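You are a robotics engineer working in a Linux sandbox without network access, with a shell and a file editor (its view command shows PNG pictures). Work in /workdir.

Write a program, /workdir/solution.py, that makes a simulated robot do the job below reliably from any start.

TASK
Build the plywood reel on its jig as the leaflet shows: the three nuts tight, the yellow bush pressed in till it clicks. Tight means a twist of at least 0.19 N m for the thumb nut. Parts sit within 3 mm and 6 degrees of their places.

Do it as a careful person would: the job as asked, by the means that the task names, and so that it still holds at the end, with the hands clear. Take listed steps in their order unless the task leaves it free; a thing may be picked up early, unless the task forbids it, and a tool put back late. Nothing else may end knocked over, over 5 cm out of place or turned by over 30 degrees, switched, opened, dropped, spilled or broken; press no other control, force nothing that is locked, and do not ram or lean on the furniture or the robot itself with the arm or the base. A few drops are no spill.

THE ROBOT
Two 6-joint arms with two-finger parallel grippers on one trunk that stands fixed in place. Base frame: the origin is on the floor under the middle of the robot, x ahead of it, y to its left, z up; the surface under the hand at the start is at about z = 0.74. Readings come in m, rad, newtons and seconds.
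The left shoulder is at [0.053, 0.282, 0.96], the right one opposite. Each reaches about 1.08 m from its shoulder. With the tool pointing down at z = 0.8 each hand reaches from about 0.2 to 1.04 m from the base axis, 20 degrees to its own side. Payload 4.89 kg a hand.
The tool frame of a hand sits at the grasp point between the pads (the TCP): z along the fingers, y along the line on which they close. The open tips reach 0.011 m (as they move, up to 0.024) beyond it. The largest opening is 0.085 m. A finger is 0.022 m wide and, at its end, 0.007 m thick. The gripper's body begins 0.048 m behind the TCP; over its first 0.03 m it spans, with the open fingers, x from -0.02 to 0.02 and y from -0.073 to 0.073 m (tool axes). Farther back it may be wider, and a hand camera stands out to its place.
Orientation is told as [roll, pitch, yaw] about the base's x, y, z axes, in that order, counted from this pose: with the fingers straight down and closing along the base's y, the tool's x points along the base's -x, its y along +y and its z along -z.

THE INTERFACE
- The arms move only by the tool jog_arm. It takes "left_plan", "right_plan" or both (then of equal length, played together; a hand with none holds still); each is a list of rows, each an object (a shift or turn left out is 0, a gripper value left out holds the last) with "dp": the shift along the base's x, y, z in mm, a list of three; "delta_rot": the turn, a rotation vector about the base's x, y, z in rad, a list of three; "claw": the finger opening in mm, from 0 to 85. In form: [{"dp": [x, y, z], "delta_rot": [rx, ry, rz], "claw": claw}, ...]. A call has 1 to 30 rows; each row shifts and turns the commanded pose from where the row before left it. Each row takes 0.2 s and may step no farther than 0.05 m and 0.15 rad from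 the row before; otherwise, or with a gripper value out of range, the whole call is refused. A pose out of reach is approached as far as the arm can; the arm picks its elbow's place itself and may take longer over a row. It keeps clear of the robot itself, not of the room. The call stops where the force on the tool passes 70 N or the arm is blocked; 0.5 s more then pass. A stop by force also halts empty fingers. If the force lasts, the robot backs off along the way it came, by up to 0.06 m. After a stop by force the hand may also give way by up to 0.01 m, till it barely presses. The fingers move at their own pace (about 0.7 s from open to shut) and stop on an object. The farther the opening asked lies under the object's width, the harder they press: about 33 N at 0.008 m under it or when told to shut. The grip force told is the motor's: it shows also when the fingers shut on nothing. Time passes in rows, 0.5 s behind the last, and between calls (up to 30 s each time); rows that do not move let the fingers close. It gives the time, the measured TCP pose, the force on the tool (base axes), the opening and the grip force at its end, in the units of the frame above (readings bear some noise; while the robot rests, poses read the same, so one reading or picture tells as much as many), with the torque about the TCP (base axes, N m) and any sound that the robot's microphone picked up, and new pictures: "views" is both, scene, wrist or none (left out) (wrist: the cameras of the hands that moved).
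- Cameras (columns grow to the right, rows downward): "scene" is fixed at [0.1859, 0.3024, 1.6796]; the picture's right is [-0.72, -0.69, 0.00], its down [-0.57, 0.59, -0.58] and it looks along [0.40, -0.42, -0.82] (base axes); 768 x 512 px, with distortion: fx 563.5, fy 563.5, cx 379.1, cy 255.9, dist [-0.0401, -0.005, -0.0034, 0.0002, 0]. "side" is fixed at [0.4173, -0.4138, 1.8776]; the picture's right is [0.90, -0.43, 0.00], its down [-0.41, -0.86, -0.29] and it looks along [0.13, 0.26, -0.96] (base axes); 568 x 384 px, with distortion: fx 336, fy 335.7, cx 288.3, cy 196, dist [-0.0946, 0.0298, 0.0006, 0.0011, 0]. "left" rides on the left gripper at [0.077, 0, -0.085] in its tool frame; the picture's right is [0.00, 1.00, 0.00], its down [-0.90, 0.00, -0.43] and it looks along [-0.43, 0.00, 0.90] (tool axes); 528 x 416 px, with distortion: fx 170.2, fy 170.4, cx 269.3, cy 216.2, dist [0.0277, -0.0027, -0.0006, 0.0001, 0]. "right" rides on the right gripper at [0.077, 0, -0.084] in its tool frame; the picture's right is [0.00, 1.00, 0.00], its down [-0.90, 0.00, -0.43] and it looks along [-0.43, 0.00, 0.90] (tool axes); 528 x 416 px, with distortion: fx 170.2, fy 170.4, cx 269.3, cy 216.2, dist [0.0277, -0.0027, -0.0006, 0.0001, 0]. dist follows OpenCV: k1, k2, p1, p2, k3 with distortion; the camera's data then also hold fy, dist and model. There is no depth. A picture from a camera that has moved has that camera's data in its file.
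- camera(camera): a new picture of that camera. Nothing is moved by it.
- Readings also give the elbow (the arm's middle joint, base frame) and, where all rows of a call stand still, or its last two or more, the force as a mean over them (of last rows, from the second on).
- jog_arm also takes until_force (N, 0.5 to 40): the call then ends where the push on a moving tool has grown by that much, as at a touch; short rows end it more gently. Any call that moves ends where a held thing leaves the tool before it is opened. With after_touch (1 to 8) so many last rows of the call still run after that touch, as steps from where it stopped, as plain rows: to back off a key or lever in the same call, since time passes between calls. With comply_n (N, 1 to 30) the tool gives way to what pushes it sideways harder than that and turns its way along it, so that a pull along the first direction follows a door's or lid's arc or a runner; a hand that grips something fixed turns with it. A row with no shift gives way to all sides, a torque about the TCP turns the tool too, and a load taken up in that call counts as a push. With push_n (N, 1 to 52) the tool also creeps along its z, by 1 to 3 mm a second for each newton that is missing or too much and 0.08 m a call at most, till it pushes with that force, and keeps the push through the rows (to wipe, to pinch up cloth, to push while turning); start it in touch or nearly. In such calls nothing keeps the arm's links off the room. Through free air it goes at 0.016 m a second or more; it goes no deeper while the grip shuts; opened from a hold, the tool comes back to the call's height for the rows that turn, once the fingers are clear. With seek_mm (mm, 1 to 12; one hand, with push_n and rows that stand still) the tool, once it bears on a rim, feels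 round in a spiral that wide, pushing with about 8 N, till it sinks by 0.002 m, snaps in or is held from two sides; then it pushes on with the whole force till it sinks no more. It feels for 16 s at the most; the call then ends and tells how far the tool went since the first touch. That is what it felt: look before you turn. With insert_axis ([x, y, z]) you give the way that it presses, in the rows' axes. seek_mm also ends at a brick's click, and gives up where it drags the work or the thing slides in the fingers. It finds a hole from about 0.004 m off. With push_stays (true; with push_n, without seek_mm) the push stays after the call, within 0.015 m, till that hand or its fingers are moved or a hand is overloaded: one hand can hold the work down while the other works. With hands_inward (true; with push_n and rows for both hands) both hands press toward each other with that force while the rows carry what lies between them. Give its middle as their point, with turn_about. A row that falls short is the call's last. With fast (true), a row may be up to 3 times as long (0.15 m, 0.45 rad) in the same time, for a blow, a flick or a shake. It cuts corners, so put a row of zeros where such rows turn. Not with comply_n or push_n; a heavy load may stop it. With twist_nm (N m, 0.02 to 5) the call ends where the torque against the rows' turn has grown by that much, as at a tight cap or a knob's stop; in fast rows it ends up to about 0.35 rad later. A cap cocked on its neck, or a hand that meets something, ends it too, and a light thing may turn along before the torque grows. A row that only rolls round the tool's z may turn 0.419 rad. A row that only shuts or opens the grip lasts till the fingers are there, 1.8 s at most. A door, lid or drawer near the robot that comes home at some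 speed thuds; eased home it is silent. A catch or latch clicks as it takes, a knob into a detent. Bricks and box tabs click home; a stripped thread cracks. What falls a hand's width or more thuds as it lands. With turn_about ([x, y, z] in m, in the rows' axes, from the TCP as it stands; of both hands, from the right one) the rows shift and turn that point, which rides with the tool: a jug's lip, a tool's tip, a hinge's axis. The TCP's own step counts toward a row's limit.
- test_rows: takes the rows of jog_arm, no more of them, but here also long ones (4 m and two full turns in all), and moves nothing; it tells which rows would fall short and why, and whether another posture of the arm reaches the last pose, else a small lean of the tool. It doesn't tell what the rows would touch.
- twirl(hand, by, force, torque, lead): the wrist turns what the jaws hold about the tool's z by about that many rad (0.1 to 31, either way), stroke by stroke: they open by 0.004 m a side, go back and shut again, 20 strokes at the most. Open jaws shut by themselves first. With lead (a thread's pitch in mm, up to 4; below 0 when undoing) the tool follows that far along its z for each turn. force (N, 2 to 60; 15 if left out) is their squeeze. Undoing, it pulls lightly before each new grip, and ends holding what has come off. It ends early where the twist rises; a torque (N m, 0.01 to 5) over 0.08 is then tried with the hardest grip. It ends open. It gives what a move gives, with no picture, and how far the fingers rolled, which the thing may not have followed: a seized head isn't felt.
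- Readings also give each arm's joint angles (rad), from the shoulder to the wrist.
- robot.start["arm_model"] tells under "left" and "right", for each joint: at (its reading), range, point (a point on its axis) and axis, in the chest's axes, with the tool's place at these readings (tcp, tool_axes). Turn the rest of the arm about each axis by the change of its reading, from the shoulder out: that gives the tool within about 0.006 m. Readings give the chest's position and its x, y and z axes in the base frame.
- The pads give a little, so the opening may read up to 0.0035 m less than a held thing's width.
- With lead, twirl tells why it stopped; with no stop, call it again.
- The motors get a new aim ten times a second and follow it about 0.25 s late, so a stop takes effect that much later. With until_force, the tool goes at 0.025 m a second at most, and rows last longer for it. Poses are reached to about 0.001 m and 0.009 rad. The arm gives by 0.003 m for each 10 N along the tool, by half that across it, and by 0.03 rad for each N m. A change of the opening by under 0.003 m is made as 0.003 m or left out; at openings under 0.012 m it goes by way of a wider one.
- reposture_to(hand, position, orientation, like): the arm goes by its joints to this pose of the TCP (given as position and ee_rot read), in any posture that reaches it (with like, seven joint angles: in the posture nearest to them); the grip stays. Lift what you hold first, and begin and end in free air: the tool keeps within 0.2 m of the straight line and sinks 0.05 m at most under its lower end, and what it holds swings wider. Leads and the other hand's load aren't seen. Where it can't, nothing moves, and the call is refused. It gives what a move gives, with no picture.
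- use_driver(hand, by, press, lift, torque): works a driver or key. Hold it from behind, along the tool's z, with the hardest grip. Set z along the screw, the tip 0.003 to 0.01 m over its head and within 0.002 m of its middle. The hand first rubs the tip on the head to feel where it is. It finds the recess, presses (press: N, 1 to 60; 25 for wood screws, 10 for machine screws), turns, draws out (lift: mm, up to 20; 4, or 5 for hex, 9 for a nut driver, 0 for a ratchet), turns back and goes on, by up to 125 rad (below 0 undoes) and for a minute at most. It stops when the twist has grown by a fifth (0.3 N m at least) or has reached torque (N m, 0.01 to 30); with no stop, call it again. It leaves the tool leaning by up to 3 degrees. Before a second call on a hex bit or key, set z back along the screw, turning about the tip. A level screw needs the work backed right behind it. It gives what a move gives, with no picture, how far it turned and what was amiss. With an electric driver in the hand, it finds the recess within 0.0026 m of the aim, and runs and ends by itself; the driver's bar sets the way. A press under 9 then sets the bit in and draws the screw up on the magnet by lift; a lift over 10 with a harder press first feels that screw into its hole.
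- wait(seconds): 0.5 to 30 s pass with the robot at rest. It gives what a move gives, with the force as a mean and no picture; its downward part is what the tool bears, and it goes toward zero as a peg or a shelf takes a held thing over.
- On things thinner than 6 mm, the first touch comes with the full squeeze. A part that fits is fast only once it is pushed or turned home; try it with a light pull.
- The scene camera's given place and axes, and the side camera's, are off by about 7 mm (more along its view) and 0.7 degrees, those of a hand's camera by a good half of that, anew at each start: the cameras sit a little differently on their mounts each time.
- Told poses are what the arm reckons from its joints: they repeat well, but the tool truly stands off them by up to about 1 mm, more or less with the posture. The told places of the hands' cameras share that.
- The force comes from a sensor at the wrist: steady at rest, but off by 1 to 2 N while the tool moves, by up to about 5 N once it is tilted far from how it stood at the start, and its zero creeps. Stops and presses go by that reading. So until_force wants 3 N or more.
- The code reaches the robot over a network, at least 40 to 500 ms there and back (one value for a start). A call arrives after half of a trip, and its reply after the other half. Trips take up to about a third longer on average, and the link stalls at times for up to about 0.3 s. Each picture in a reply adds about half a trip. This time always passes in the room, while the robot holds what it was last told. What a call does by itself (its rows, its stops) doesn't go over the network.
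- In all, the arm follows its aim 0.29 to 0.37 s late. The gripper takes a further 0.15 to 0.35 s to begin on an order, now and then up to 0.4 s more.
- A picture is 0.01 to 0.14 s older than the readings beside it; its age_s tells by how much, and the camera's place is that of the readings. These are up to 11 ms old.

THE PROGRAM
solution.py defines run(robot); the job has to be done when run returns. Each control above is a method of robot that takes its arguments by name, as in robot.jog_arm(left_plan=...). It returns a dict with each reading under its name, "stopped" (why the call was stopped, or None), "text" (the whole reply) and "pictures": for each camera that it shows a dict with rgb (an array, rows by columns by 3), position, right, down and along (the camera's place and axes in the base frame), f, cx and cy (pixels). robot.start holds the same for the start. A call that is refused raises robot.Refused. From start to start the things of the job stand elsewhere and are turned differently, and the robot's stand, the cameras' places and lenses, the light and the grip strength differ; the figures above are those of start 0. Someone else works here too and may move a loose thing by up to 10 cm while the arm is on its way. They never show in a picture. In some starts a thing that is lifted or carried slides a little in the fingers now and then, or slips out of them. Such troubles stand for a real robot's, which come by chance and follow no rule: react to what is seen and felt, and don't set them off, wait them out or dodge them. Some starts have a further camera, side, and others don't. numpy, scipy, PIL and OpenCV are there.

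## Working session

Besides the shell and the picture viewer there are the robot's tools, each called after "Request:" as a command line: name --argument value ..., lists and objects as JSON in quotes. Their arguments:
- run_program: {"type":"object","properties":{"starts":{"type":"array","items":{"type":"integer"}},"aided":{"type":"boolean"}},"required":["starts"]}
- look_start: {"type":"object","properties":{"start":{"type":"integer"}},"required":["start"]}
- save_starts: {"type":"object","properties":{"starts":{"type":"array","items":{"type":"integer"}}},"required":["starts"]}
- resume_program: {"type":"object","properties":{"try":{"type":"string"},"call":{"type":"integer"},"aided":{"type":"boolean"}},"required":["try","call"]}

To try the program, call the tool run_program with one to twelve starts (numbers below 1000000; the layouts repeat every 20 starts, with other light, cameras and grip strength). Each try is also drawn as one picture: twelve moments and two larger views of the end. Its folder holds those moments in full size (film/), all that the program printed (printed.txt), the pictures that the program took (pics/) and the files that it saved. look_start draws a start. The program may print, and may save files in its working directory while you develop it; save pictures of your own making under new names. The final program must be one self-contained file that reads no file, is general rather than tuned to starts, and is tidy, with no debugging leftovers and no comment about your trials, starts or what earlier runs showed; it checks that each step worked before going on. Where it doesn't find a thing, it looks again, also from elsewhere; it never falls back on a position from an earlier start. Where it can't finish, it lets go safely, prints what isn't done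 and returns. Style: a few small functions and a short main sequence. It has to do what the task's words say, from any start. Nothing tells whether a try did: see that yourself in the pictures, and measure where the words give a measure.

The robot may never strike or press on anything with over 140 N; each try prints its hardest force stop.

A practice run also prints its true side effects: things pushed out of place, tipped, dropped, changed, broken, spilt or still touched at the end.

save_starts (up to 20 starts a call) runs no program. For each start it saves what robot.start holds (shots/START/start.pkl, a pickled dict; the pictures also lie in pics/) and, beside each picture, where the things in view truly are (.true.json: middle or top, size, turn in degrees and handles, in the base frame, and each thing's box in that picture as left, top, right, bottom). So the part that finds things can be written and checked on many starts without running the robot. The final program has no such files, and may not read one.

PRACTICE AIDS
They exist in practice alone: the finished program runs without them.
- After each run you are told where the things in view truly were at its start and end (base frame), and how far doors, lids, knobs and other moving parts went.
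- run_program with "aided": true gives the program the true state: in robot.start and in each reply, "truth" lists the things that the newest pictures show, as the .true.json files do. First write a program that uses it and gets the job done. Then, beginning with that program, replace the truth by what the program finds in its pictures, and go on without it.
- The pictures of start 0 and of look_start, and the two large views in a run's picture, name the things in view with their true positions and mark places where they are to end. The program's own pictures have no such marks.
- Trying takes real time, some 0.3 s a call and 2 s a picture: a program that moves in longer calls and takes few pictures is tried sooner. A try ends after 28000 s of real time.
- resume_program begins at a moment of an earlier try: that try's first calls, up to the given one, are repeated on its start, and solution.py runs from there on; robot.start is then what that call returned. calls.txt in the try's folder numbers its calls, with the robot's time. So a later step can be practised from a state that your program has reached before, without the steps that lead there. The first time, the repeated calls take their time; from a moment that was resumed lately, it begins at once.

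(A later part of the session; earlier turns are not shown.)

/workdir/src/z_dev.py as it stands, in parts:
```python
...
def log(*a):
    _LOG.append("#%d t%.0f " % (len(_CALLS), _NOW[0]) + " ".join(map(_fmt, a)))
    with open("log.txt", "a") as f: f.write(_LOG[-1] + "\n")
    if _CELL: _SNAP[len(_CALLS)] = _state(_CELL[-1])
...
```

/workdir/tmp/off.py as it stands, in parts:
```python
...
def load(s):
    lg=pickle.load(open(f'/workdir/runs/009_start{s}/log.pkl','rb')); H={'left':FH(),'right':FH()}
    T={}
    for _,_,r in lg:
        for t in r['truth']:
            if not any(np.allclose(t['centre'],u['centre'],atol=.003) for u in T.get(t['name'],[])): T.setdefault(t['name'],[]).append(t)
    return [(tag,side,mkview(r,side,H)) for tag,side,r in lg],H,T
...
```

Request:
run_program --starts '[60,61,63,64,66,68,69,70,71,72,73,74]' --aided true

```text
start 60: the program ran to its end; ended at 1049 s after 343 calls; force stops 0; side effects: none; picture: runs/013_start60/film.png
truly, at the start (base frame, m): barrel stave middle [0.623, 0.195, 0.796], turned 0.0 degrees; barrel stave middle [0.623, 0.095, 0.796], turned 0.0 degrees; barrel stave middle [0.685, 0.195, 0.796], turned 0.0 degrees; barrel stave middle [0.685, 0.095, 0.796], turned 0.0 degrees; barrel stave middle [0.747, 0.195, 0.796], turned 0.0 degrees; barrel stave middle [0.747, 0.095, 0.796], turned 0.0 degrees; arbor tube middle [0.518, 0.24, 0.79], turned 137.0 degrees; upper reel flange middle [0.763, -0.527, 0.759], turned -179.0 degrees; thumb nut middle [0.562, -0.368, 0.75], turned 157.0 degrees; thumb nut middle [0.633, -0.359, 0.75], turned -23.0 degrees; thumb nut middle [0.502, -0.405, 0.75], turned -139.0 degrees; arbor bush middle [0.525, 0.066, 0.752], turned -97.0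 degrees; lower reel flange middle [0.675, -0.15, 0.818], turned -90.0 degrees; leaflet middle [1.021, -0.23, 0.873], turned -88.0 degrees
truly, at the end (base frame, m): barrel stave middle [0.674, -0.085, 0.806], turned 90.0 degrees; barrel stave middle [0.675, -0.216, 0.806], turned -91.0 degrees; barrel stave middle [0.617, -0.184, 0.806], turned -150.0 degrees; barrel stave middle [0.732, -0.183, 0.806], turned -30.0 degrees; barrel stave middle [0.617, -0.117, 0.806], turned 151.0 degrees; barrel stave middle [0.731, -0.117, 0.806], turned 30.0 degrees; arbor tube middle [0.674, -0.15, 0.806], turned 137.0 degrees; upper reel flange middle [0.675, -0.151, 0.869], turned 150.0 degrees; thumb nut middle [0.647, -0.103, 0.878], turned 123.0 degrees; thumb nut middle [0.729, -0.15, 0.878], turned -31.0 degrees; thumb nut middle [0.647, -0.198, 0.884], turned -141.0 degrees; arbor bush middle [0.525, 0.066, 0.752], turned -97.0 degrees; lower reel flange middle [0.674, -0.15, 0.818], turned -90.0 degrees; leaflet middle [1.021, -0.23, 0.873], turned -88.0 degrees
RETRY 244 the nut is not where it was
) else _run)(_Spy(robot))
    ~~~~~~~~~~~~~~~~~~~~~~~~~~~~~~~~~~~~~~~^^^^^^^^^^^^^
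  File "solution.py", line 938, in run
    tighten(cell, nut)
    ~~~~~~~^^^^^^^^^^^
  File "solution.py", line 907, in tighten
    raise Retry("a nut does not come tight")
<run_path>.Retry: a nut does not come tight

retries 1 real 1574 s

start 61: the program ran to its end; ended at 329 s after 123 calls; force stops 0; side effects: none; picture: runs/013_start61/film.png
truly, at the start (base frame, m): barrel stave middle [0.523, 0.295, 0.796], turned 0.0 degrees; barrel stave middle [0.523, 0.195, 0.796], turned 0.0 degrees; barrel stave middle [0.585, 0.295, 0.796], turned 0.0 degrees; barrel stave middle [0.585, 0.195, 0.796], turned 0.0 degrees; barrel stave middle [0.647, 0.295, 0.796], turned 0.0 degrees; barrel stave middle [0.647, 0.195, 0.796], turned 0.0 degrees; arbor tube middle [0.457, 0.322, 0.79], turned 95.0 degrees; upper reel flange middle [0.618, -0.342, 0.759], turned -83.0 degrees; thumb nut middle [0.744, -0.099, 0.75], turned 106.0 degrees; thumb nut middle [0.426, -0.403, 0.75], turned -2.0 degrees; thumb nut middle [0.404, -0.211, 0.75], turned 87.0 degrees; arbor bush middle [0.469, 0.19, 0.752], turned 42.0 degrees; lower reel flange middle [0.575, -0.05, 0.818], turned -90.0 degrees; leaflet middle [0.918, -0.073, 0.873], turned -91.0 degrees
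truly, at the end (base frame, m): barrel stave middle [0.523, 0.295, 0.796], turned 0.0 degrees; barrel stave middle [0.523, 0.195, 0.796], turned 0.0 degrees; barrel stave middle [0.585, 0.295, 0.796], turned 0.0 degrees; barrel stave middle [0.585, 0.195, 0.796], turned -3.0 degrees; barrel stave middle [0.647, 0.295, 0.796], turned 0.0 degrees; barrel stave middle [0.647, 0.195, 0.796], turned 0.0 degrees; arbor tube middle [0.576, -0.051, 0.806], turned 99.0 degrees; upper reel flange middle [0.618, -0.342, 0.759], turned -83.0 degrees; thumb nut middle [0.744, -0.099, 0.75], turned 106.0 degrees; thumb nut middle [0.426, -0.403, 0.75], turned -2.0 degrees; thumb nut middle [0.404, -0.211, 0.75], turned 87.0 degrees; arbor bush middle [0.469, 0.19, 0.752], turned 42.0 degrees; lower reel flange middle [0.576, -0.051, 0.818], turned -90.0 degrees; leaflet middle [0.918, -0.073, 0.873], turned -91.0 degrees
RETRY 78 the stave slipped out of the fingers
retries 1 real 448 s

start 63: the program ran to its end; ended at 585 s after 267 calls; force stops 0; side effects: none; picture: runs/013_start63/film.png
truly, at the start (base frame, m): barrel stave middle [0.573, 0.345, 0.796], turned 0.0 degrees; barrel stave middle [0.573, 0.245, 0.796], turned 0.0 degrees; barrel stave middle [0.635, 0.345, 0.796], turned 0.0 degrees; barrel stave middle [0.635, 0.245, 0.796], turned 0.0 degrees; barrel stave middle [0.697, 0.345, 0.796], turned 0.0 degrees; barrel stave middle [0.697, 0.245, 0.796], turned 0.0 degrees; arbor tube middle [0.456, 0.291, 0.79], turned -171.0 degrees; upper reel flange middle [0.642, -0.336, 0.759], turned -80.0 degrees; thumb nut middle [0.565, -0.157, 0.75], turned 153.0 degrees; thumb nut middle [0.446, -0.004, 0.75], turned 141.0 degrees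; thumb nut middle [0.458, -0.157, 0.75], turned 179.0 degrees; arbor bush middle [0.773, 0.245, 0.752], turned -127.0 degrees; lower reel flange middle [0.625, 0.0, 0.818], turned -90.0 degrees
truly, at the end (base frame, m): barrel stave middle [0.625, 0.066, 0.806], turned 91.0 degrees; barrel stave middle [0.625, -0.066, 0.806], turned -89.0 degrees; barrel stave middle [0.568, -0.033, 0.806], turned -150.0 degrees; barrel stave middle [0.683, -0.033, 0.806], turned -30.0 degrees; barrel stave middle [0.568, 0.033, 0.806], turned 150.0 degrees; barrel stave middle [0.682, 0.033, 0.806], turned 30.0 degrees; arbor tube middle [0.625, 0.0, 0.806], turned -174.0 degrees; upper reel flange middle [0.625, -0.001, 0.869], turned -90.0 degrees; thumb nut middle [0.565, -0.157, 0.75], turned 153.0 degrees; thumb nut middle [0.446, -0.004, 0.75], turned 141.0 degrees; thumb nut middle [0.458, -0.157, 0.75], turned 179.0 degrees; arbor bush middle [0.773, 0.245, 0.752], turned -127.0 degrees; lower reel flange middle [0.625, 0.0, 0.818], turned -90.0 degrees; leaflet middle [0.971, -0.009, 0.873], turned -100.0 degrees
RETRY 228 the fingers met something on their way to the nut
retries 1 real 716 s

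start 64: the program ran to its end; ended at 474 s after 251 calls; force stops 0; side effects: none; picture: runs/013_start64/film.png
truly, at the start (base frame, m): barrel stave middle [0.623, 0.345, 0.796], turned 0.0 degrees; barrel stave middle [0.623, 0.245, 0.796], turned 0.0 degrees; barrel stave middle [0.685, 0.345, 0.796], turned 0.0 degrees; barrel stave middle [0.685, 0.245, 0.796], turned 0.0 degrees; barrel stave middle [0.747, 0.345, 0.796], turned 0.0 degrees; barrel stave middle [0.747, 0.245, 0.796], turned 0.0 degrees; arbor tube middle [0.578, 0.394, 0.79], turned -26.0 degrees; upper reel flange middle [0.722, -0.377, 0.759], turned 22.0 degrees; thumb nut middle [0.505, -0.048, 0.75], turned 34.0 degrees; thumb nut middle [0.559, -0.182, 0.75], turned 58.0 degrees; thumb nut middle [0.509, -0.233, 0.75], turned 155.0 degrees; arbor bush middle [0.803, 0.471, 0.752], turned 138.0 degrees; lower reel flange middle [0.675, 0.0, 0.818], turned -90.0 degrees
truly, at the end (base frame, m): barrel stave middle [0.674, 0.066, 0.806], turned 91.0 degrees; barrel stave middle [0.674, -0.066, 0.806], turned -90.0 degrees; barrel stave middle [0.617, -0.034, 0.806], turned -150.0 degrees; barrel stave middle [0.731, -0.033, 0.806], turned -30.0 degrees; barrel stave middle [0.617, 0.033, 0.806], turned 150.0 degrees; barrel stave middle [0.732, 0.032, 0.806], turned 30.0 degrees; arbor tube middle [0.675, -0.001, 0.806], turned -27.0 degrees; upper reel flange middle [0.674, -0.001, 0.869], turned 30.0 degrees; thumb nut middle [0.505, -0.048, 0.75], turned 34.0 degrees; thumb nut middle [0.559, -0.182, 0.75], turned 58.0 degrees; thumb nut middle [0.509, -0.233, 0.75], turned 155.0 degrees; arbor bush middle [0.803, 0.471, 0.752], turned 138.0 degrees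; lower reel flange middle [0.675, 0.0, 0.818], turned -90.0 degrees; leaflet middle [1.01, 0.034, 0.873], turned -106.0 degrees
RETRY 212 the fingers met something on their way to the nut
retries 1 real 616 s

start 66: the program ran to its end; ended at 539 s after 275 calls; force stops 0; side effects: none; picture: runs/013_start66/film.png
truly, at the start (base frame, m): barrel stave middle [0.623, 0.295, 0.796], turned 0.0 degrees; barrel stave middle [0.623, 0.195, 0.796], turned 0.0 degrees; barrel stave middle [0.685, 0.295, 0.796], turned 0.0 degrees; barrel stave middle [0.685, 0.195, 0.796], turned 0.0 degrees; barrel stave middle [0.747, 0.295, 0.796], turned 0.0 degrees; barrel stave middle [0.747, 0.195, 0.796], turned 0.0 degrees; arbor tube middle [0.534, 0.125, 0.79], turned 24.0 degrees; upper reel flange middle [0.755, -0.366, 0.759], turned -90.0 degrees; thumb nut middle [0.509, -0.084, 0.75], turned 83.0 degrees; thumb nut middle [0.518, -0.265, 0.75], turned -31.0 degrees; thumb nut middle [0.52, -0.189, 0.75], turned -31.0 degrees; arbor bush middle [0.566, 0.213, 0.752], turned -68.0 degrees; lower reel flange middle [0.675, -0.05, 0.818], turned -90.0 degrees
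truly, at the end (base frame, m): barrel stave middle [0.675, 0.015, 0.806], turned 90.0 degrees; barrel stave middle [0.674, -0.116, 0.806], turned -90.0 degrees; barrel stave middle [0.617, -0.084, 0.806], turned -150.0 degrees; barrel stave middle [0.731, -0.083, 0.806], turned -30.0 degrees; barrel stave middle [0.617, -0.018, 0.806], turned 151.0 degrees; barrel stave middle [0.731, -0.018, 0.806], turned 30.0 degrees; arbor tube middle [0.675, -0.05, 0.806], turned 27.0 degrees; upper reel flange middle [0.675, -0.05, 0.869], turned -90.0 degrees; thumb nut middle [0.509, -0.084, 0.75], turned 83.0 degrees; thumb nut middle [0.518, -0.265, 0.75], turned -31.0 degrees; thumb nut middle [0.52, -0.189, 0.75], turned -31.0 degrees; arbor bush middle [0.566, 0.213, 0.752], turned -68.0 degrees; lower reel flange middle [0.674, -0.051, 0.818], turned -90.0 degrees; leaflet middle [0.984, 0.085, 0.873], turned -77.0 degrees
RETRY 236 the fingers met something on their way to the nut
retries 1 real 689 s

start 68: the program ran to its end; ended at 1266 s after 378 calls; force stops 0; side effects: none; picture: runs/013_start68/film.png
truly, at the start (base frame, m): barrel stave middle [0.673, 0.295, 0.796], turned 0.0 degrees; barrel stave middle [0.673, 0.195, 0.796], turned 0.0 degrees; barrel stave middle [0.735, 0.295, 0.796], turned 0.0 degrees; barrel stave middle [0.735, 0.195, 0.796], turned 0.0 degrees; barrel stave middle [0.797, 0.295, 0.796], turned 0.0 degrees; barrel stave middle [0.797, 0.195, 0.796], turned 0.0 degrees; arbor tube middle [0.707, 0.378, 0.79], turned -51.0 degrees; upper reel flange middle [0.753, -0.367, 0.759], turned -64.0 degrees; thumb nut middle [0.552, -0.186, 0.75], turned 129.0 degrees; thumb nut middle [0.55, -0.273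, 0.75], turned 44.0 degrees; thumb nut middle [0.557, -0.141, 0.75], turned -88.0 degrees; arbor bush middle [0.64, 0.113, 0.752], turned 118.0 degrees; lower reel flange middle [0.725, -0.05, 0.818], turned -90.0 degrees
truly, at the end (base frame, m): barrel stave middle [0.725, 0.016, 0.806], turned 91.0 degrees; barrel stave middle [0.725, -0.116, 0.806], turned -90.0 degrees; barrel stave middle [0.669, -0.083, 0.806], turned -150.0 degrees; barrel stave middle [0.783, -0.083, 0.806], turned -30.0 degrees; barrel stave middle [0.667, -0.018, 0.806], turned 150.0 degrees; barrel stave middle [0.782, -0.017, 0.806], turned 30.0 degrees; arbor tube middle [0.725, -0.05, 0.806], turned -114.0 degrees; upper reel flange middle [0.726, -0.05, 0.869], turned -90.0 degrees; thumb nut middle [0.698, -0.003, 0.878], turned 122.0 degrees; thumb nut middle [0.698, -0.098, 0.878], turned -9.0 degrees; thumb nut middle [0.78, -0.05, 0.878], turned -130.0 degrees; arbor bush middle [0.726, -0.05, 0.887], turned -168.0 degrees
retries 0 real 2102 s

start 69: the program ran to its end; ended at 1372 s after 388 calls; force stops 0; side effects: none; picture: runs/013_start69/film.png
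truly, at the start (base frame, m): barrel stave middle [0.623, 0.195, 0.796], turned 0.0 degrees; barrel stave middle [0.623, 0.095, 0.796], turned 0.0 degrees; barrel stave middle [0.685, 0.195, 0.796], turned 0.0 degrees; barrel stave middle [0.685, 0.095, 0.796], turned 0.0 degrees; barrel stave middle [0.747, 0.195, 0.796], turned 0.0 degrees; barrel stave middle [0.747, 0.095, 0.796], turned 0.0 degrees; arbor tube middle [0.503, -0.079, 0.79], turned 90.0 degrees; upper reel flange middle [0.714, -0.425, 0.759], turned 94.0 degrees; thumb nut middle [0.485, -0.291, 0.75], turned 113.0 degrees; thumb nut middle [0.53, -0.529, 0.75], turned -20.0 degrees; thumb nut middle [0.506, -0.419, 0.75], turned -118.0 degrees; arbor bush middle [0.806, 0.207, 0.752], turned 130.0 degrees; lower reel flange middle [0.675, -0.15, 0.818], turned -90.0 degrees; leaflet middle [0.966, -0.036, 0.873], turned -94.0 degrees
truly, at the end (base frame, m): barrel stave middle [0.675, -0.083, 0.806], turned 90.0 degrees; barrel stave middle [0.675, -0.215, 0.806], turned -90.0 degrees; barrel stave middle [0.618, -0.183, 0.806], turned -149.0 degrees; barrel stave middle [0.732, -0.182, 0.806], turned -30.0 degrees; barrel stave middle [0.617, -0.116, 0.806], turned 150.0 degrees; barrel stave middle [0.732, -0.116, 0.806], turned 29.0 degrees; arbor tube middle [0.675, -0.149, 0.806], turned 90.0 degrees; upper reel flange middle [0.675, -0.149, 0.869], turned 150.0 degrees; thumb nut middle [0.73, -0.15, 0.878], turned 99.0 degrees; thumb nut middle [0.647, -0.197, 0.878], turned -64.0 degrees; thumb nut middle [0.647, -0.102, 0.878], turned -157.0 degrees; arbor bush middle [0.675, -0.149, 0.886], turned 129.0 degrees
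retries 0 real 2147 s

start 70: the program ran to its end; ended at 1187 s after 331 calls; force stops 1, the hardest at 70 N; side effects: none; picture: runs/013_start70/film.png
truly, at the start (base frame, m): barrel stave middle [0.673, 0.295, 0.796], turned 0.0 degrees; barrel stave middle [0.673, 0.195, 0.796], turned 0.0 degrees; barrel stave middle [0.735, 0.295, 0.796], turned 0.0 degrees; barrel stave middle [0.735, 0.195, 0.796], turned 0.0 degrees; barrel stave middle [0.797, 0.295, 0.796], turned 0.0 degrees; barrel stave middle [0.797, 0.195, 0.796], turned 0.0 degrees; arbor tube middle [0.583, 0.393, 0.79], turned 91.0 degrees; upper reel flange middle [0.793, -0.389, 0.759], turned -163.0 degrees; thumb nut middle [0.559, -0.296, 0.75], turned -105.0 degrees; thumb nut middle [0.555, -0.447, 0.75], turned 57.0 degrees; thumb nut middle [0.566, -0.186, 0.75], turned -116.0 degrees; arbor bush middle [0.559, 0.125, 0.752], turned -141.0 degrees; lower reel flange middle [0.725, -0.05, 0.818], turned -90.0 degrees
truly, at the end (base frame, m): barrel stave middle [0.724, 0.017, 0.806], turned 91.0 degrees; barrel stave middle [0.724, -0.116, 0.806], turned -90.0 degrees; barrel stave middle [0.668, -0.082, 0.806], turned -150.0 degrees; barrel stave middle [0.782, -0.083, 0.806], turned -30.0 degrees; barrel stave middle [0.667, -0.017, 0.806], turned 150.0 degrees; barrel stave middle [0.782, -0.016, 0.806], turned 30.0 degrees; arbor tube middle [0.725, -0.05, 0.806], turned 92.0 degrees; upper reel flange middle [0.725, -0.05, 0.869], turned 150.0 degrees; thumb nut middle [0.697, -0.002, 0.878], turned -150.0 degrees; thumb nut middle [0.697, -0.097, 0.878], turned 4.0 degrees; thumb nut middle [0.78, -0.05, 0.878], turned -120.0 degrees;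 arbor bush middle [0.559, 0.125, 0.752], turned -141.0 degrees; lower reel flange middle [0.725, -0.05, 0.818], turned -90.0 degrees; leaflet middle [1.082, 0.008, 0.873], turned -87.0 degrees
 in follow
    raise Retry(f"the {self.side} arm was stopped: {stop}")
<run_path>.Retry: the left arm was stopped: stopped in row 5 (right hand): the force on the tool passed its limit at 70 N (the readings are from after the stop) (hand on the other arm); the commanded pose is now the measured one

retries 0 real 2025 s

start 71: the program ran to its end; ended at 519 s after 270 calls; force stops 0; side effects: none; picture: runs/013_start71/film.png
truly, at the start (base frame, m): barrel stave middle [0.573, 0.195, 0.796], turned 0.0 degrees; barrel stave middle [0.573, 0.095, 0.796], turned 0.0 degrees; barrel stave middle [0.635, 0.195, 0.796], turned 0.0 degrees; barrel stave middle [0.635, 0.095, 0.796], turned 0.0 degrees; barrel stave middle [0.697, 0.195, 0.796], turned 0.0 degrees; barrel stave middle [0.697, 0.095, 0.796], turned 0.0 degrees; arbor tube middle [0.495, 0.036, 0.79], turned -40.0 degrees; upper reel flange middle [0.687, -0.45, 0.759], turned 164.0 degrees; thumb nut middle [0.45, -0.536, 0.75], turned 66.0 degrees; thumb nut middle [0.456, -0.183, 0.75], turned 52.0 degrees; thumb nut middle [0.462, -0.324, 0.75], turned -55.0 degrees; arbor bush middle [0.453, -0.083, 0.752], turned 2.0 degrees; lower reel flange middle [0.625, -0.15, 0.818], turned -90.0 degrees; leaflet middle [0.961, -0.23, 0.873], turned -88.0 degrees
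truly, at the end (base frame, m): barrel stave middle [0.624, -0.084, 0.806], turned 90.0 degrees; barrel stave middle [0.625, -0.217, 0.806], turned -90.0 degrees; barrel stave middle [0.567, -0.183, 0.806], turned -150.0 degrees; barrel stave middle [0.681, -0.183, 0.806], turned -30.0 degrees; barrel stave middle [0.567, -0.117, 0.806], turned 150.0 degrees; barrel stave middle [0.681, -0.117, 0.806], turned 30.0 degrees; arbor tube middle [0.626, -0.149, 0.806], turned -42.0 degrees; upper reel flange middle [0.624, -0.151, 0.874], turned 150.0 degrees; thumb nut middle [0.45, -0.536, 0.75], turned 66.0 degrees; thumb nut middle [0.456, -0.183, 0.75], turned 52.0 degrees; thumb nut middle [0.462, -0.324, 0.75], turned -55.0 degrees; arbor bush middle [0.453, -0.083, 0.752], turned 2.0 degrees; lower reel flange middle [0.624, -0.15, 0.818], turned -90.0 degrees; leaflet middle [0.961, -0.23, 0.873], turned -88.0 degrees
RETRY 231 the upper flange is not down in its seat
retries 1 real 652 s

start 72: the program ran to its end; ended at 539 s after 252 calls; force stops 0; side effects: none; picture: runs/013_start72/film.png
truly, at the start (base frame, m): barrel stave middle [0.573, 0.295, 0.796], turned 0.0 degrees; barrel stave middle [0.573, 0.195, 0.796], turned 0.0 degrees; barrel stave middle [0.635, 0.295, 0.796], turned 0.0 degrees; barrel stave middle [0.635, 0.195, 0.796], turned 0.0 degrees; barrel stave middle [0.697, 0.295, 0.796], turned 0.0 degrees; barrel stave middle [0.697, 0.195, 0.796], turned 0.0 degrees; arbor tube middle [0.521, 0.314, 0.79], turned 177.0 degrees; upper reel flange middle [0.683, -0.398, 0.759], turned -109.0 degrees; thumb nut middle [0.444, -0.186, 0.75], turned 42.0 degrees; thumb nut middle [0.463, -0.086, 0.75],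 turned 67.0 degrees; thumb nut middle [0.483, -0.317, 0.75], turned 118.0 degrees; arbor bush middle [0.492, 0.163, 0.752], turned 90.0 degrees; lower reel flange middle [0.625, -0.05, 0.818], turned -90.0 degrees
truly, at the end (base frame, m): barrel stave middle [0.626, 0.016, 0.806], turned 90.0 degrees; barrel stave middle [0.626, -0.116, 0.806], turned -90.0 degrees; barrel stave middle [0.568, -0.083, 0.806], turned -150.0 degrees; barrel stave middle [0.682, -0.082, 0.806], turned -30.0 degrees; barrel stave middle [0.568, -0.016, 0.806], turned 150.0 degrees; barrel stave middle [0.682, -0.016, 0.806], turned 30.0 degrees; arbor tube middle [0.625, -0.05, 0.806], turned 175.0 degrees; upper reel flange middle [0.625, -0.05, 0.869], turned -90.0 degrees; thumb nut middle [0.444, -0.186, 0.75], turned 42.0 degrees; thumb nut middle [0.463, -0.086, 0.75], turned 67.0 degrees; thumb nut middle [0.483, -0.317, 0.75], turned 118.0 degrees; arbor bush middle [0.492, 0.163, 0.752], turned 90.0 degrees; lower reel flange middle [0.625, -0.05, 0.818], turned -90.0 degrees; leaflet middle [0.982, -0.127, 0.873], turned -91.0 degrees
RETRY 213 the fingers met something on their way to the nut
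retries 1 real 664 s

start 73: the program ran to its end; ended at 555 s after 285 calls; force stops 0; side effects: none; picture: runs/013_start73/film.png
truly, at the start (base frame, m): barrel stave middle [0.573, 0.295, 0.796], turned 0.0 degrees; barrel stave middle [0.573, 0.195, 0.796], turned 0.0 degrees; barrel stave middle [0.635, 0.295, 0.796], turned 0.0 degrees; barrel stave middle [0.635, 0.195, 0.796], turned 0.0 degrees; barrel stave middle [0.697, 0.295, 0.796], turned 0.0 degrees; barrel stave middle [0.697, 0.195, 0.796], turned 0.0 degrees; arbor tube middle [0.58, 0.114, 0.79], turned -54.0 degrees; upper reel flange middle [0.785, -0.421, 0.759], turned 177.0 degrees; thumb nut middle [0.461, -0.036, 0.75], turned 13.0 degrees; thumb nut middle [0.549, -0.231, 0.75], turned 129.0 degrees; thumb nut middle [0.601, -0.202, 0.751], turned 90.0 degrees; arbor bush middle [0.493, 0.227, 0.752], turned -170.0 degrees; lower reel flange middle [0.625, -0.05, 0.818], turned -90.0 degrees; leaflet middle [0.942, -0.045, 0.873], turned -75.0 degrees
truly, at the end (base frame, m): barrel stave middle [0.625, 0.016, 0.806], turned 91.0 degrees; barrel stave middle [0.625, -0.117, 0.806], turned -90.0 degrees; barrel stave middle [0.568, -0.084, 0.806], turned -150.0 degrees; barrel stave middle [0.682, -0.084, 0.806], turned -30.0 degrees; barrel stave middle [0.568, -0.018, 0.806], turned 150.0 degrees; barrel stave middle [0.682, -0.017, 0.806], turned 31.0 degrees; arbor tube middle [0.625, -0.051, 0.806], turned -7.0 degrees; upper reel flange middle [0.625, -0.05, 0.869], turned 150.0 degrees; thumb nut middle [0.461, -0.036, 0.75], turned 13.0 degrees; thumb nut middle [0.549, -0.231, 0.75], turned 129.0 degrees; thumb nut middle [0.601, -0.202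, 0.751], turned 90.0 degrees; arbor bush middle [0.493, 0.227, 0.752], turned -170.0 degrees; lower reel flange middle [0.625, -0.051, 0.818], turned -90.0 degrees; leaflet middle [0.942, -0.045, 0.873], turned -75.0 degrees
RETRY 246 the fingers met something on their way to the nut
retries 1 real 690 s

start 74: the program ran to its end; ended at 498 s after 226 calls; force stops 0; side effects: none; picture: runs/013_start74/film.png
truly, at the start (base frame, m): barrel stave middle [0.573, 0.195, 0.796], turned 0.0 degrees; barrel stave middle [0.573, 0.095, 0.796], turned 0.0 degrees; barrel stave middle [0.635, 0.195, 0.796], turned 0.0 degrees; barrel stave middle [0.635, 0.095, 0.796], turned 0.0 degrees; barrel stave middle [0.697, 0.195, 0.796], turned 0.0 degrees; barrel stave middle [0.697, 0.095, 0.796], turned 0.0 degrees; arbor tube middle [0.464, 0.244, 0.79], turned 101.0 degrees; upper reel flange middle [0.647, -0.574, 0.759], turned 4.0 degrees; thumb nut middle [0.449, -0.108, 0.75], turned 63.0 degrees; thumb nut middle [0.484, -0.343, 0.75], turned -70.0 degrees; thumb nut middle [0.727, -0.33, 0.75], turned 137.0 degrees; arbor bush middle [0.593, 0.01, 0.752], turned 173.0 degrees; lower reel flange middle [0.625, -0.15, 0.818], turned -90.0 degrees
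truly, at the end (base frame, m): barrel stave middle [0.625, -0.084, 0.806], turned 90.0 degrees; barrel stave middle [0.625, -0.217, 0.806], turned -90.0 degrees; barrel stave middle [0.569, -0.184, 0.806], turned -150.0 degrees; barrel stave middle [0.683, -0.183, 0.806], turned -30.0 degrees; barrel stave middle [0.616, 0.169, 0.767], turned -148.0 degrees; barrel stave middle [0.683, -0.118, 0.806], turned 31.0 degrees; arbor tube middle [0.627, -0.151, 0.806], turned 103.0 degrees; upper reel flange middle [0.647, -0.574, 0.759], turned 4.0 degrees; thumb nut middle [0.449, -0.108, 0.75], turned 63.0 degrees; thumb nut middle [0.484, -0.343, 0.75], turned -70.0 degrees; thumb nut middle [0.727, -0.33, 0.75], turned 137.0 degrees; arbor bush middle [0.593, 0.01, 0.752], turned 173.0 degrees; lower reel flange middle [0.626, -0.151, 0.818], turned -90.0 degrees; leaflet middle [0.949, -0.127, 0.873], turned -106.0 degrees
RETRY 183 the stave slipped out of the fingers
retries 1 real 599 s
```

```bash
cd /workdir
for s in 63 64 66 72 73; do echo == $s; grep -n "RETRY" -B3 runs/013_start$s/log.txt | cut -c1-160; done; echo == 71; tail -12 runs/013_start71/log.txt | cut -c1-170; echo == 60;  grep -A40 "RETRY" runs/013_start60/log.txt | grep -v "align\|found" | cut -c1-200
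```

```text
== 63
87-#220 t486 lowered False 0.19 (-0.70 -0.50 -2.10)
88-#223 t491 confirm upper flange <-0.2 -0.3 0.1|-0.0 -0.4 -0.1> 0.76
89-#226 t498 confirm nut <-0.2 0.6 1.8|0.0 -0.0 -0.0> 0.76
90:#228 t501 RETRY the fingers met something on their way to the nut
== 64
79-#204 t392 lowered False 0.41 (0.90 -0.30 -4.00)
80-#207 t396 confirm upper flange <0.0 0.0 0.1|-0.1 -0.5 -0.0> 0.77
81-#210 t401 confirm nut <1.3 1.2 1.8|-0.0 -0.0 -0.0> 0.83
82:#212 t404 RETRY the fingers met something on their way to the nut
== 66
91-#228 t453 lowered False 0.52 (-0.70 -0.70 -2.90)
92-#231 t457 confirm upper flange <0.2 0.4 -0.0|-0.0 -0.5 -0.3> 0.75
93-#234 t463 confirm nut <2.5 0.6 2.6|0.0 -0.0 0.0> 0.77
94:#236 t466 RETRY the fingers met something on their way to the nut
== 72
79-#205 t445 sought  it sank and bears again, or is held fro -0.08 <-0.2 -1.9 -0.1|-0.7 0.1 -0.8>
80-#208 t449 confirm upper flange <-0.5 -1.8 0.2|0.0 -0.5 -0.4> 0.76
81-#211 t455 confirm nut <1.7 -0.2 2.4|0.0 -0.0 -0.0> 0.77
82:#213 t458 RETRY the fingers met something on their way to the nut
== 73
84-#238 t474 lowered False 0.28 (0.30 0.80 -2.10)
85-#241 t478 confirm upper flange <-0.1 -0.3 0.1|-0.1 -0.4 -0.2> 0.75
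86-#244 t483 confirm nut <3.2 0.2 2.6|-0.0 -0.0 0.0> 0.76
87:#246 t486 RETRY the fingers met something on their way to the nut
== 71
#214 t410 lowered True 5.92 (-0.90 0.10 -1.10)
#215 t428 sought  3.94 <-1.2 2.5 3.9|1.2 0.1 -1.7>
#217 t430 in hand upper flange <0.1 0.2 0.8|-0.1 -0.3 -0.5> 0.26 <-1.4 0.2 8.7|-0.1 -1.9 -0.7> 0.37
#217 t430 base <-0.0 -0.0 0.0|0.0 -0.0 0.0> 0.04
#220 t433 align [0.6 -0.0]
#222 t435 align [-0.8 0.2]
#224 t437 align [0.7 0.1]
#226 t439 align [-0.6 -0.1]
#227 t440 lowered True 27.47 (-0.90 -0.50 -0.70)
#228 t447 sought  it sank and bears again, or is held fro -4.41 <1.2 1.6 -4.4|1.6 0.4 -0.8>
#231 t451 confirm upper flange <-0.1 1.2 4.8|2.3 -3.2 0.4> 0.77
#231 t451 RETRY the upper flange is not down in its seat
== 60
#244 t510 RETRY the nut is not where it was
#275 t572 confirm nut <-0.2 0.1 0.3|-0.0 -0.0 0.0> 0.83
#278 t576 confirm nut <0.3 -0.1 0.5|-0.0 -0.0 0.0> 0.70
#279 t578 gripped nut right 24.90 <0.5 0.8 0.8|0.0 -0.5 0.3>
#282 t583 in hand nut <0.7 0.1 0.2|0.0 -0.1 0.0> 0.77 <2.3 0.1 -1.8|0.0 -0.4 0.0> 0.78
#282 t583 base <1.3 -0.7 -0.0|0.0 -0.0 -0.1> 0.73
#288 t590 lowered False -0.18 (-0.20 0.50 -0.10)
#291 t594 confirm nut <0.2 -0.3 0.8|0.2 -0.3 0.0> 0.69
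#294 t601 confirm nut <0.2 -0.0 0.0|-0.0 0.0 0.0> 0.83
#297 t605 confirm nut <0.0 -0.2 0.3|-0.0 -0.0 0.0> 0.67
#298 t607 gripped nut right 24.90 <0.7 0.6 0.9|0.0 0.1 0.2>
#301 t612 in hand nut <0.1 0.1 -0.3|0.0 -0.1 0.0> 0.74 <2.0 0.1 -2.5|0.0 -0.4 0.0> 0.78
#301 t612 base <0.9 0.3 0.0|0.0 -0.0 -0.2> 0.67
#309 t622 lowered False -0.94 (-0.70 1.00 -0.40)
#312 t626 confirm nut <-0.3 0.4 0.7|-0.2 -0.3 0.0> 0.64
#315 t629 confirm nut <-0.8 0.4 -0.2|0.0 -0.0 0.0> 0.58
#317 t699 twirled None <729.6 -150.8 901.2|-169.0 -61.7 -0.4> None (fingers rolled: 18.151 strokes: 7)
#318 t764 twirled None <729.3 -150.5 899.7|168.1 62.2 0.7> None (fingers rolled: 15.708 strokes: 6)
#319 t801 twirled the twist at the wrist rose to the torque asked for <729.3 -150.4 899.2|-64.7 166.9 0.1> None (fingers rolled: 3.927 strokes: 4)
#323 t810 confirm nut <-0.7 -0.5 0.2|0.0 -0.0 0.0> 0.72
#326 t815 confirm nut <-0.6 0.2 -0.0|0.0 -0.0 0.0> 0.72
#328 t884 twirled None <646.6 -102.1 902.0|-163.0 -76.0 -1.1> None (fingers rolled: 17.977 strokes: 7)
#329 t949 twirled None <646.2 -102.6 900.3|162.8 76.1 0.9> None (fingers rolled: 15.708 strokes: 6)
#330 t1029 twirled the twist at the wrist rose to the torque asked for <646.6 -102.5 899.8|-173.4 48.0 -0.4> None (fingers rolled: 7.348 strokes: 9)
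#334 t1036 confirm nut <-0.3 -0.7 -3.0|0.0 -0.0 0.0> 0.64
#337 t1039 confirm nut <1.1 0.2 -0.9|0.0 -0.0 -0.0> 0.72
#339 t1043 twirled the jaws are shut, and hold nothing <645.5 -99.2 939.0|178.3 19.4 0.3> None (fingers rolled: 0.0 strokes: 0)
#343 t1048 confirm nut <-0.1 -0.7 3.1|0.0 -0.0 0.0> 0.73
#343 t1048 CRASH Traceback (most recent call last):
  File "solution.py", line 1009, in run
    (_dev if "_dev" in globals() else _run)(_Spy(robot))
    ~~~~~~~~~~~~~~~~~~~~~~~~~~~~~~~~~~~~~~~^^^^^^^^^^^^^
  File "solution.py", line 938, in run
    tighten(cell, nut)
```

```bash
cd /workdir && cat > tmp/calls.py <<'EOF'
import sys,pickle,numpy as np
d=pickle.load(open('/workdir/runs/'+sys.argv[1]+'/log.pkl','rb')); a,b=int(sys.argv[2]),int(sys.argv[3]); name=sys.argv[4] if len(sys.argv)>4 else None
for i,(n,kw,r) in enumerate(d['calls'],1):
    if a<=i<=b:
        side=kw.get('hand') or ('left' if 'left_plan' in kw else 'right'); rows=kw.get(side+'_plan',[])
        f=lambda v,k=1,p=1:' '.join('%.*f'%(p,x*k) for x in v)
        print(i,side[0],n[:3],len(rows),{k:v for k,v in kw.items() if 'plan' not in k and k!='hand'} or '','p',f(r[side+'_position'],1000),'r',f(r[side+'_ee_rot'],57.3),'o %.1f'%(r[side+'_opening']*1000),'F',f(r[side+'_wrist_force']),r.get('heard') or '',(r['stopped'] or '')[:45],
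          [(f(t['centre'],1000,0),t['tilt']) for t in r.get('truth',[]) if name and name in t['name']] or '')
EOF
python3 tmp/calls.py 013_start63 225 229; python3 tmp/calls.py 013_start64 211 212;python3 tmp/calls.py 013_start66 235 236; python3 tmp/calls.py 013_start72 212 213; python3 tmp/calls.py 013_start73 245 246; echo; python3 tmp/calls.py 013_start70 326 331; echo;  python3 tmp/calls.py 013_start71 212 231 upper;  python3 tmp/calls.py 013_start71 212 212 tube; grep -B12 RETRY runs/013_start60/log.txt | cut -c1-170; grep -A2 RETRY runs/013_start60/log.txt | cut -c1-300
```

```text
225 r jog 6  p 565.3 -158.8 798.6 r -0.1 -0.1 75.0 o 38.3 F -0.8 -0.6 0.0   
226 r jog 1 {'views': 'wrist'} p 565.1 -158.8 798.7 r -0.1 -0.1 75.0 o 38.3 F -0.9 -0.8 0.4   
227 r jog 1  p 564.5 -157.3 791.4 r 0.0 -0.1 74.9 o 38.3 F -0.6 -0.8 0.7   
228 r jog 1 {'until_force': 8} p 565.0 -157.4 784.5 r -0.1 -0.2 74.9 o 38.3 F -1.0 -1.0 0.6  stopped in row 1 (right hand): the force on t 
229 r jog 2  p 564.9 -157.3 784.5 r 0.0 -0.2 74.9 o 50.5 F -1.0 -0.9 0.0   
211 r jog 1  p 505.6 -47.8 791.8 r -0.1 0.1 0.7 o 39.2 F 0.1 -0.3 0.1   
212 r jog 1 {'until_force': 8} p 506.4 -45.8 783.3 r 0.3 -1.1 0.7 o 39.2 F 1.2 -0.9 4.7  stopped in row 1 (right hand): the force on t 
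235 r jog 1  p 510.1 -84.0 790.2 r -0.1 0.0 15.3 o 38.4 F 0.2 -0.2 0.5   
236 r jog 1 {'until_force': 8} p 510.6 -83.8 784.4 r 0.1 -0.9 15.2 o 38.4 F 0.0 0.5 0.3  stopped in row 1 (right hand): the force on t 
212 r jog 1  p 463.8 -85.6 790.3 r -0.1 -0.2 14.4 o 38.4 F 0.3 0.7 -0.2   
213 r jog 1 {'until_force': 8} p 463.5 -85.4 783.9 r 0.1 -0.8 14.8 o 38.4 F 0.0 0.1 3.1  stopped in row 1 (right hand): the force on t 
245 r jog 1  p 462.0 -36.3 789.2 r -0.2 -0.2 0.2 o 38.4 F 0.2 0.3 -0.1   
246 r jog 1 {'until_force': 8} p 462.5 -36.8 784.3 r -0.1 -0.8 0.1 o 38.4 F -1.0 -0.4 1.7  stopped in row 1 (right hand): the force on t 

326 r jog 1  p 696.4 -96.2 925.8 r 0.0 0.1 -168.5 o 39.1 F -0.7 -0.1 -0.8   
327 r jog 1 {'views': 'wrist'} p 696.4 -96.1 925.6 r 0.0 0.1 -168.5 o 39.1 F -0.9 0.1 -1.2   
328 r jog 4  p 696.1 -95.3 1060.1 r 0.0 0.1 -168.5 o 39.1 F -0.6 -0.1 -0.5   
329 r jog 23  p 696.1 -96.1 1060.2 r 0.0 0.1 -168.5 o 85.1 F -0.5 0.3 -0.8   
330 l jog 18  p 694.7 11.5 1060.9 r -4.8 -2.2 -0.9 o 37.6 F -19.3 46.6 0.9   
331 l jog 6  p 698.0 4.2 1031.4 r -10.1 -3.3 -1.4 o 38.4 F 1.2 0.0 0.6  stopped in row 5 (right hand): the force on t 

212 r jog 1  p 625.0 -151.9 934.8 r -0.4 0.2 -0.3 o 35.6 F -0.2 -0.3 -4.6   [('625 -152 909', 0)]
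213 r jog 1 {'views': 'wrist'} p 625.1 -151.9 934.8 r -0.3 0.2 -0.4 o 35.6 F -0.3 -0.6 -4.5   [('625 -152 909', 0)]
214 r jog 2 {'until_force': 6} p 624.9 -151.4 900.9 r -0.2 0.1 -0.5 o 35.6 F -0.9 0.1 -1.1  stopped in row 2 (right hand): the force on t [('625 -151 875', 1)]
215 r jog 2 {'push_n': 12, 'seek_mm': 3} p 623.8 -149.8 898.9 r 1.0 0.4 -2.1 o 35.6 F -2.7 -5.8 4.7   [('624 -149 874', 3)]
216 r jog 2  p 623.0 -149.4 933.9 r 0.9 0.7 -2.4 o 35.6 F -3.0 -5.2 -7.1   [('623 -149 908', 7)]
217 r jog 1 {'views': 'wrist'} p 623.0 -149.4 933.9 r 0.9 0.7 -2.4 o 35.6 F -3.0 -4.6 -6.7   [('623 -149 908', 7)]
218 r jog 1  p 624.9 -150.1 949.4 r -0.1 1.9 -0.9 o 35.6 F -0.6 -0.3 -4.4   [('624 -150 923', 6)]
219 r jog 1  p 624.4 -152.2 944.0 r -0.4 2.2 -1.4 o 35.6 F -0.3 -0.4 -3.6   [('624 -152 918', 5)]
220 r jog 1 {'views': 'wrist'} p 624.5 -151.9 944.0 r -0.3 2.1 -1.3 o 35.6 F -0.5 -0.3 -3.8   [('624 -151 918', 5)]
221 r jog 1  p 623.1 -151.6 943.5 r -0.3 2.1 -1.3 o 35.6 F -0.1 -0.7 -4.2   [('622 -151 917', 5)]
222 r jog 1 {'views': 'wrist'} p 623.1 -151.6 943.6 r -0.3 2.1 -1.3 o 35.6 F -0.6 -0.4 -4.0   [('622 -151 917', 5)]
223 r jog 1  p 624.6 -151.8 944.3 r -0.3 2.1 -0.8 o 35.6 F -0.6 -0.5 -4.1   [('624 -151 918', 5)]
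224 r jog 1 {'views': 'wrist'} p 624.5 -151.8 944.4 r -0.3 2.1 -0.8 o 35.6 F -0.6 -0.5 -4.2   [('624 -151 918', 5)]
225 r jog 1  p 623.8 -152.4 943.9 r -0.3 2.1 -1.3 o 35.6 F -0.5 -0.6 -4.5   [('623 -152 917', 5)]
226 r jog 1 {'views': 'wrist'} p 623.1 -151.5 943.5 r -0.3 2.1 -1.3 o 35.6 F -0.2 -1.0 -4.1   [('622 -151 917', 5)]
227 r jog 2 {'until_force': 6} p 623.8 -151.7 931.2 r -0.3 2.1 -1.3 o 35.6 F -0.9 -0.5 -0.7  stopped in row 2 (right hand): the force on t [('623 -151 905', 0)]
228 r jog 2 {'push_n': 12, 'seek_mm': 3} p 625.3 -151.4 899.3 r 1.2 2.5 -1.8 o 35.6 F -0.8 -0.7 -1.0  stopped in row 2 (right hand): it sank and be [('624 -151 874', 2)]
229 r jog 2  p 625.3 -151.4 899.3 r 1.2 2.5 -1.8 o 48.1 F -0.6 -0.6 0.6   [('624 -151 874', 4)]
230 r jog 1  p 627.1 -152.3 932.2 r 1.2 2.5 -1.9 o 48.4 F -0.7 -0.6 -0.1   [('624 -151 874', 4)]
231 r jog 1 {'views': 'wrist'} p 627.2 -152.2 932.1 r 1.2 2.5 -1.8 o 48.4 F -0.5 -0.5 -0.2   [('624 -151 874', 4)]
212 r jog 1  p 625.0 -151.9 934.8 r -0.4 0.2 -0.3 o 35.6 F -0.2 -0.3 -4.6   [('625 -150 806', 1)]
#220 t471 sought  it sank and bears again, or is held fro -0.46 <1.1 -1.3 -0.5|-0.5 -0.2 -0.3>
#223 t474 confirm upper flange <1.3 -0.7 0.2|0.0 -0.3 -0.2> 0.72
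#226 t480 confirm nut <0.5 0.1 0.0|-0.0 -0.0 0.0> 0.81
#229 t485 confirm nut <0.1 0.1 0.5|-0.0 -0.0 0.0> 0.72
#230 t487 gripped nut right 24.90 <0.5 0.5 0.9|0.1 0.1 -0.3>
#233 t492 in hand nut <0.4 0.1 -0.0|0.0 -0.1 0.0> 0.73 <0.9 0.1 -0.5|0.0 -0.6 0.0> 0.76
#233 t492 base <1.0 -0.8 0.0|-0.0 -0.0 -0.2> 0.74
#236 t496 align [0.2 -0.2]
#237 t497 lowered True 9.66 (-2.00 0.40 1.10)
#238 t500 sought  it sank and bears again, or is held fro -0.74 <-1.2 0.4 -0.7|0.1 -0.3 -0.0>
#241 t504 confirm nut <-0.2 -0.2 -0.1|0.1 -0.4 0.0> 0.64
#244 t510 confirm nut <-0.7 0.2 -0.1|-0.0 -0.0 0.0> 0.00
#244 t510 RETRY the nut is not where it was
#244 t510 RETRY the nut is not where it was
#272 t560 found nut ((0.80 0.61 [0.511 -0.317 0.749]) (0.78 0.59 [0.503 -0.405 0.749]) (0.35 0.28 [0.531 0.064 0.751]) (0.32 0.27 [0.526 0.073 0.752]) (0.13 0.09 [0.733 -0.110 0.754]))
#272 t560 found bush ((0.85 0.29 [0.525 0.066 0.751]))
```

```bash
cd /workdir && ls runs/013_start72/film; python3 -c "
import cv2
a=cv2.imread('start0/pics/000_scene.png'); print(a.shape)
b=cv2.imread('runs/013_start72/film.png'); print(b.shape)"
```

```text
00_0s.png
01_26s.png
02_45s.png
03_82s.png
04_109s.png
05_157s.png
06_206s.png
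07_241s.png
08_303s.png
09_377s.png
10_445s.png
11_539s.png
(512, 768, 3)
(1000, 1280, 3)
```

View /workdir/runs/013_start72/film.png

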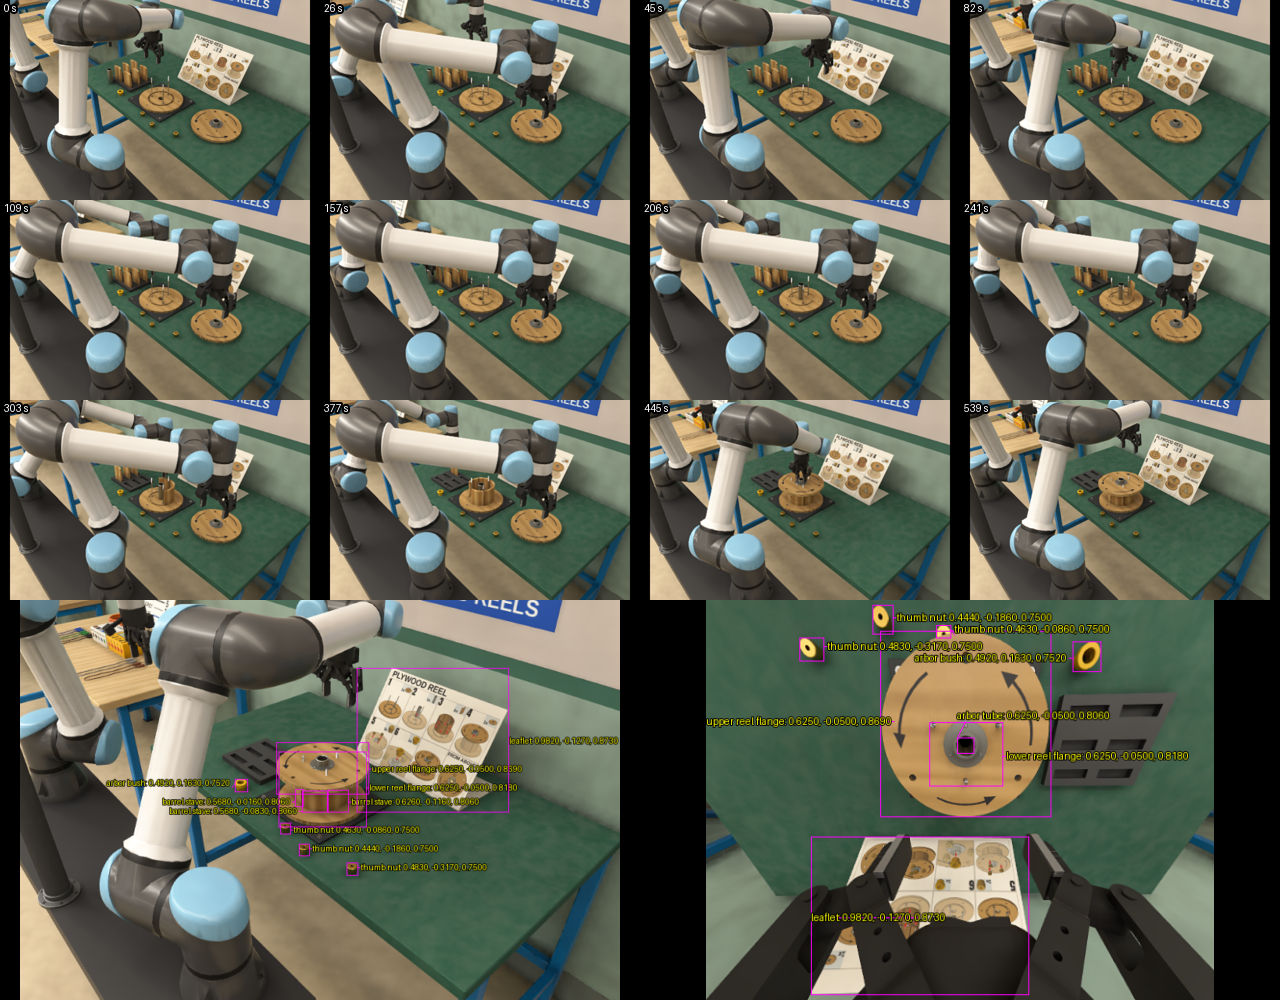

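```bash
cd /workdir && python3 -c "
import cv2,numpy as np
L=[]
for f,b in (('runs/013_start72/film/11_539s.png',(360,0,520,160)),('runs/013_start72/film/08_303s.png',(460,170,620,330)),('runs/013_start72/film/10_445s.png',(320,90,480,250))):
    a=cv2.imread(f); print(a.shape); a=a[b[1]:b[3],b[0]:b[2]]
    a=(255*(a/255.)**0.55).astype(np.uint8)
    L.append(cv2.resize(a,(480,480),interpolation=cv2.INTER_CUBIC))
cv2.imwrite('tmp/m.png',np.hstack(L))"
```

```text
(400, 640, 3)
(400, 640, 3)
(400, 640, 3)
```

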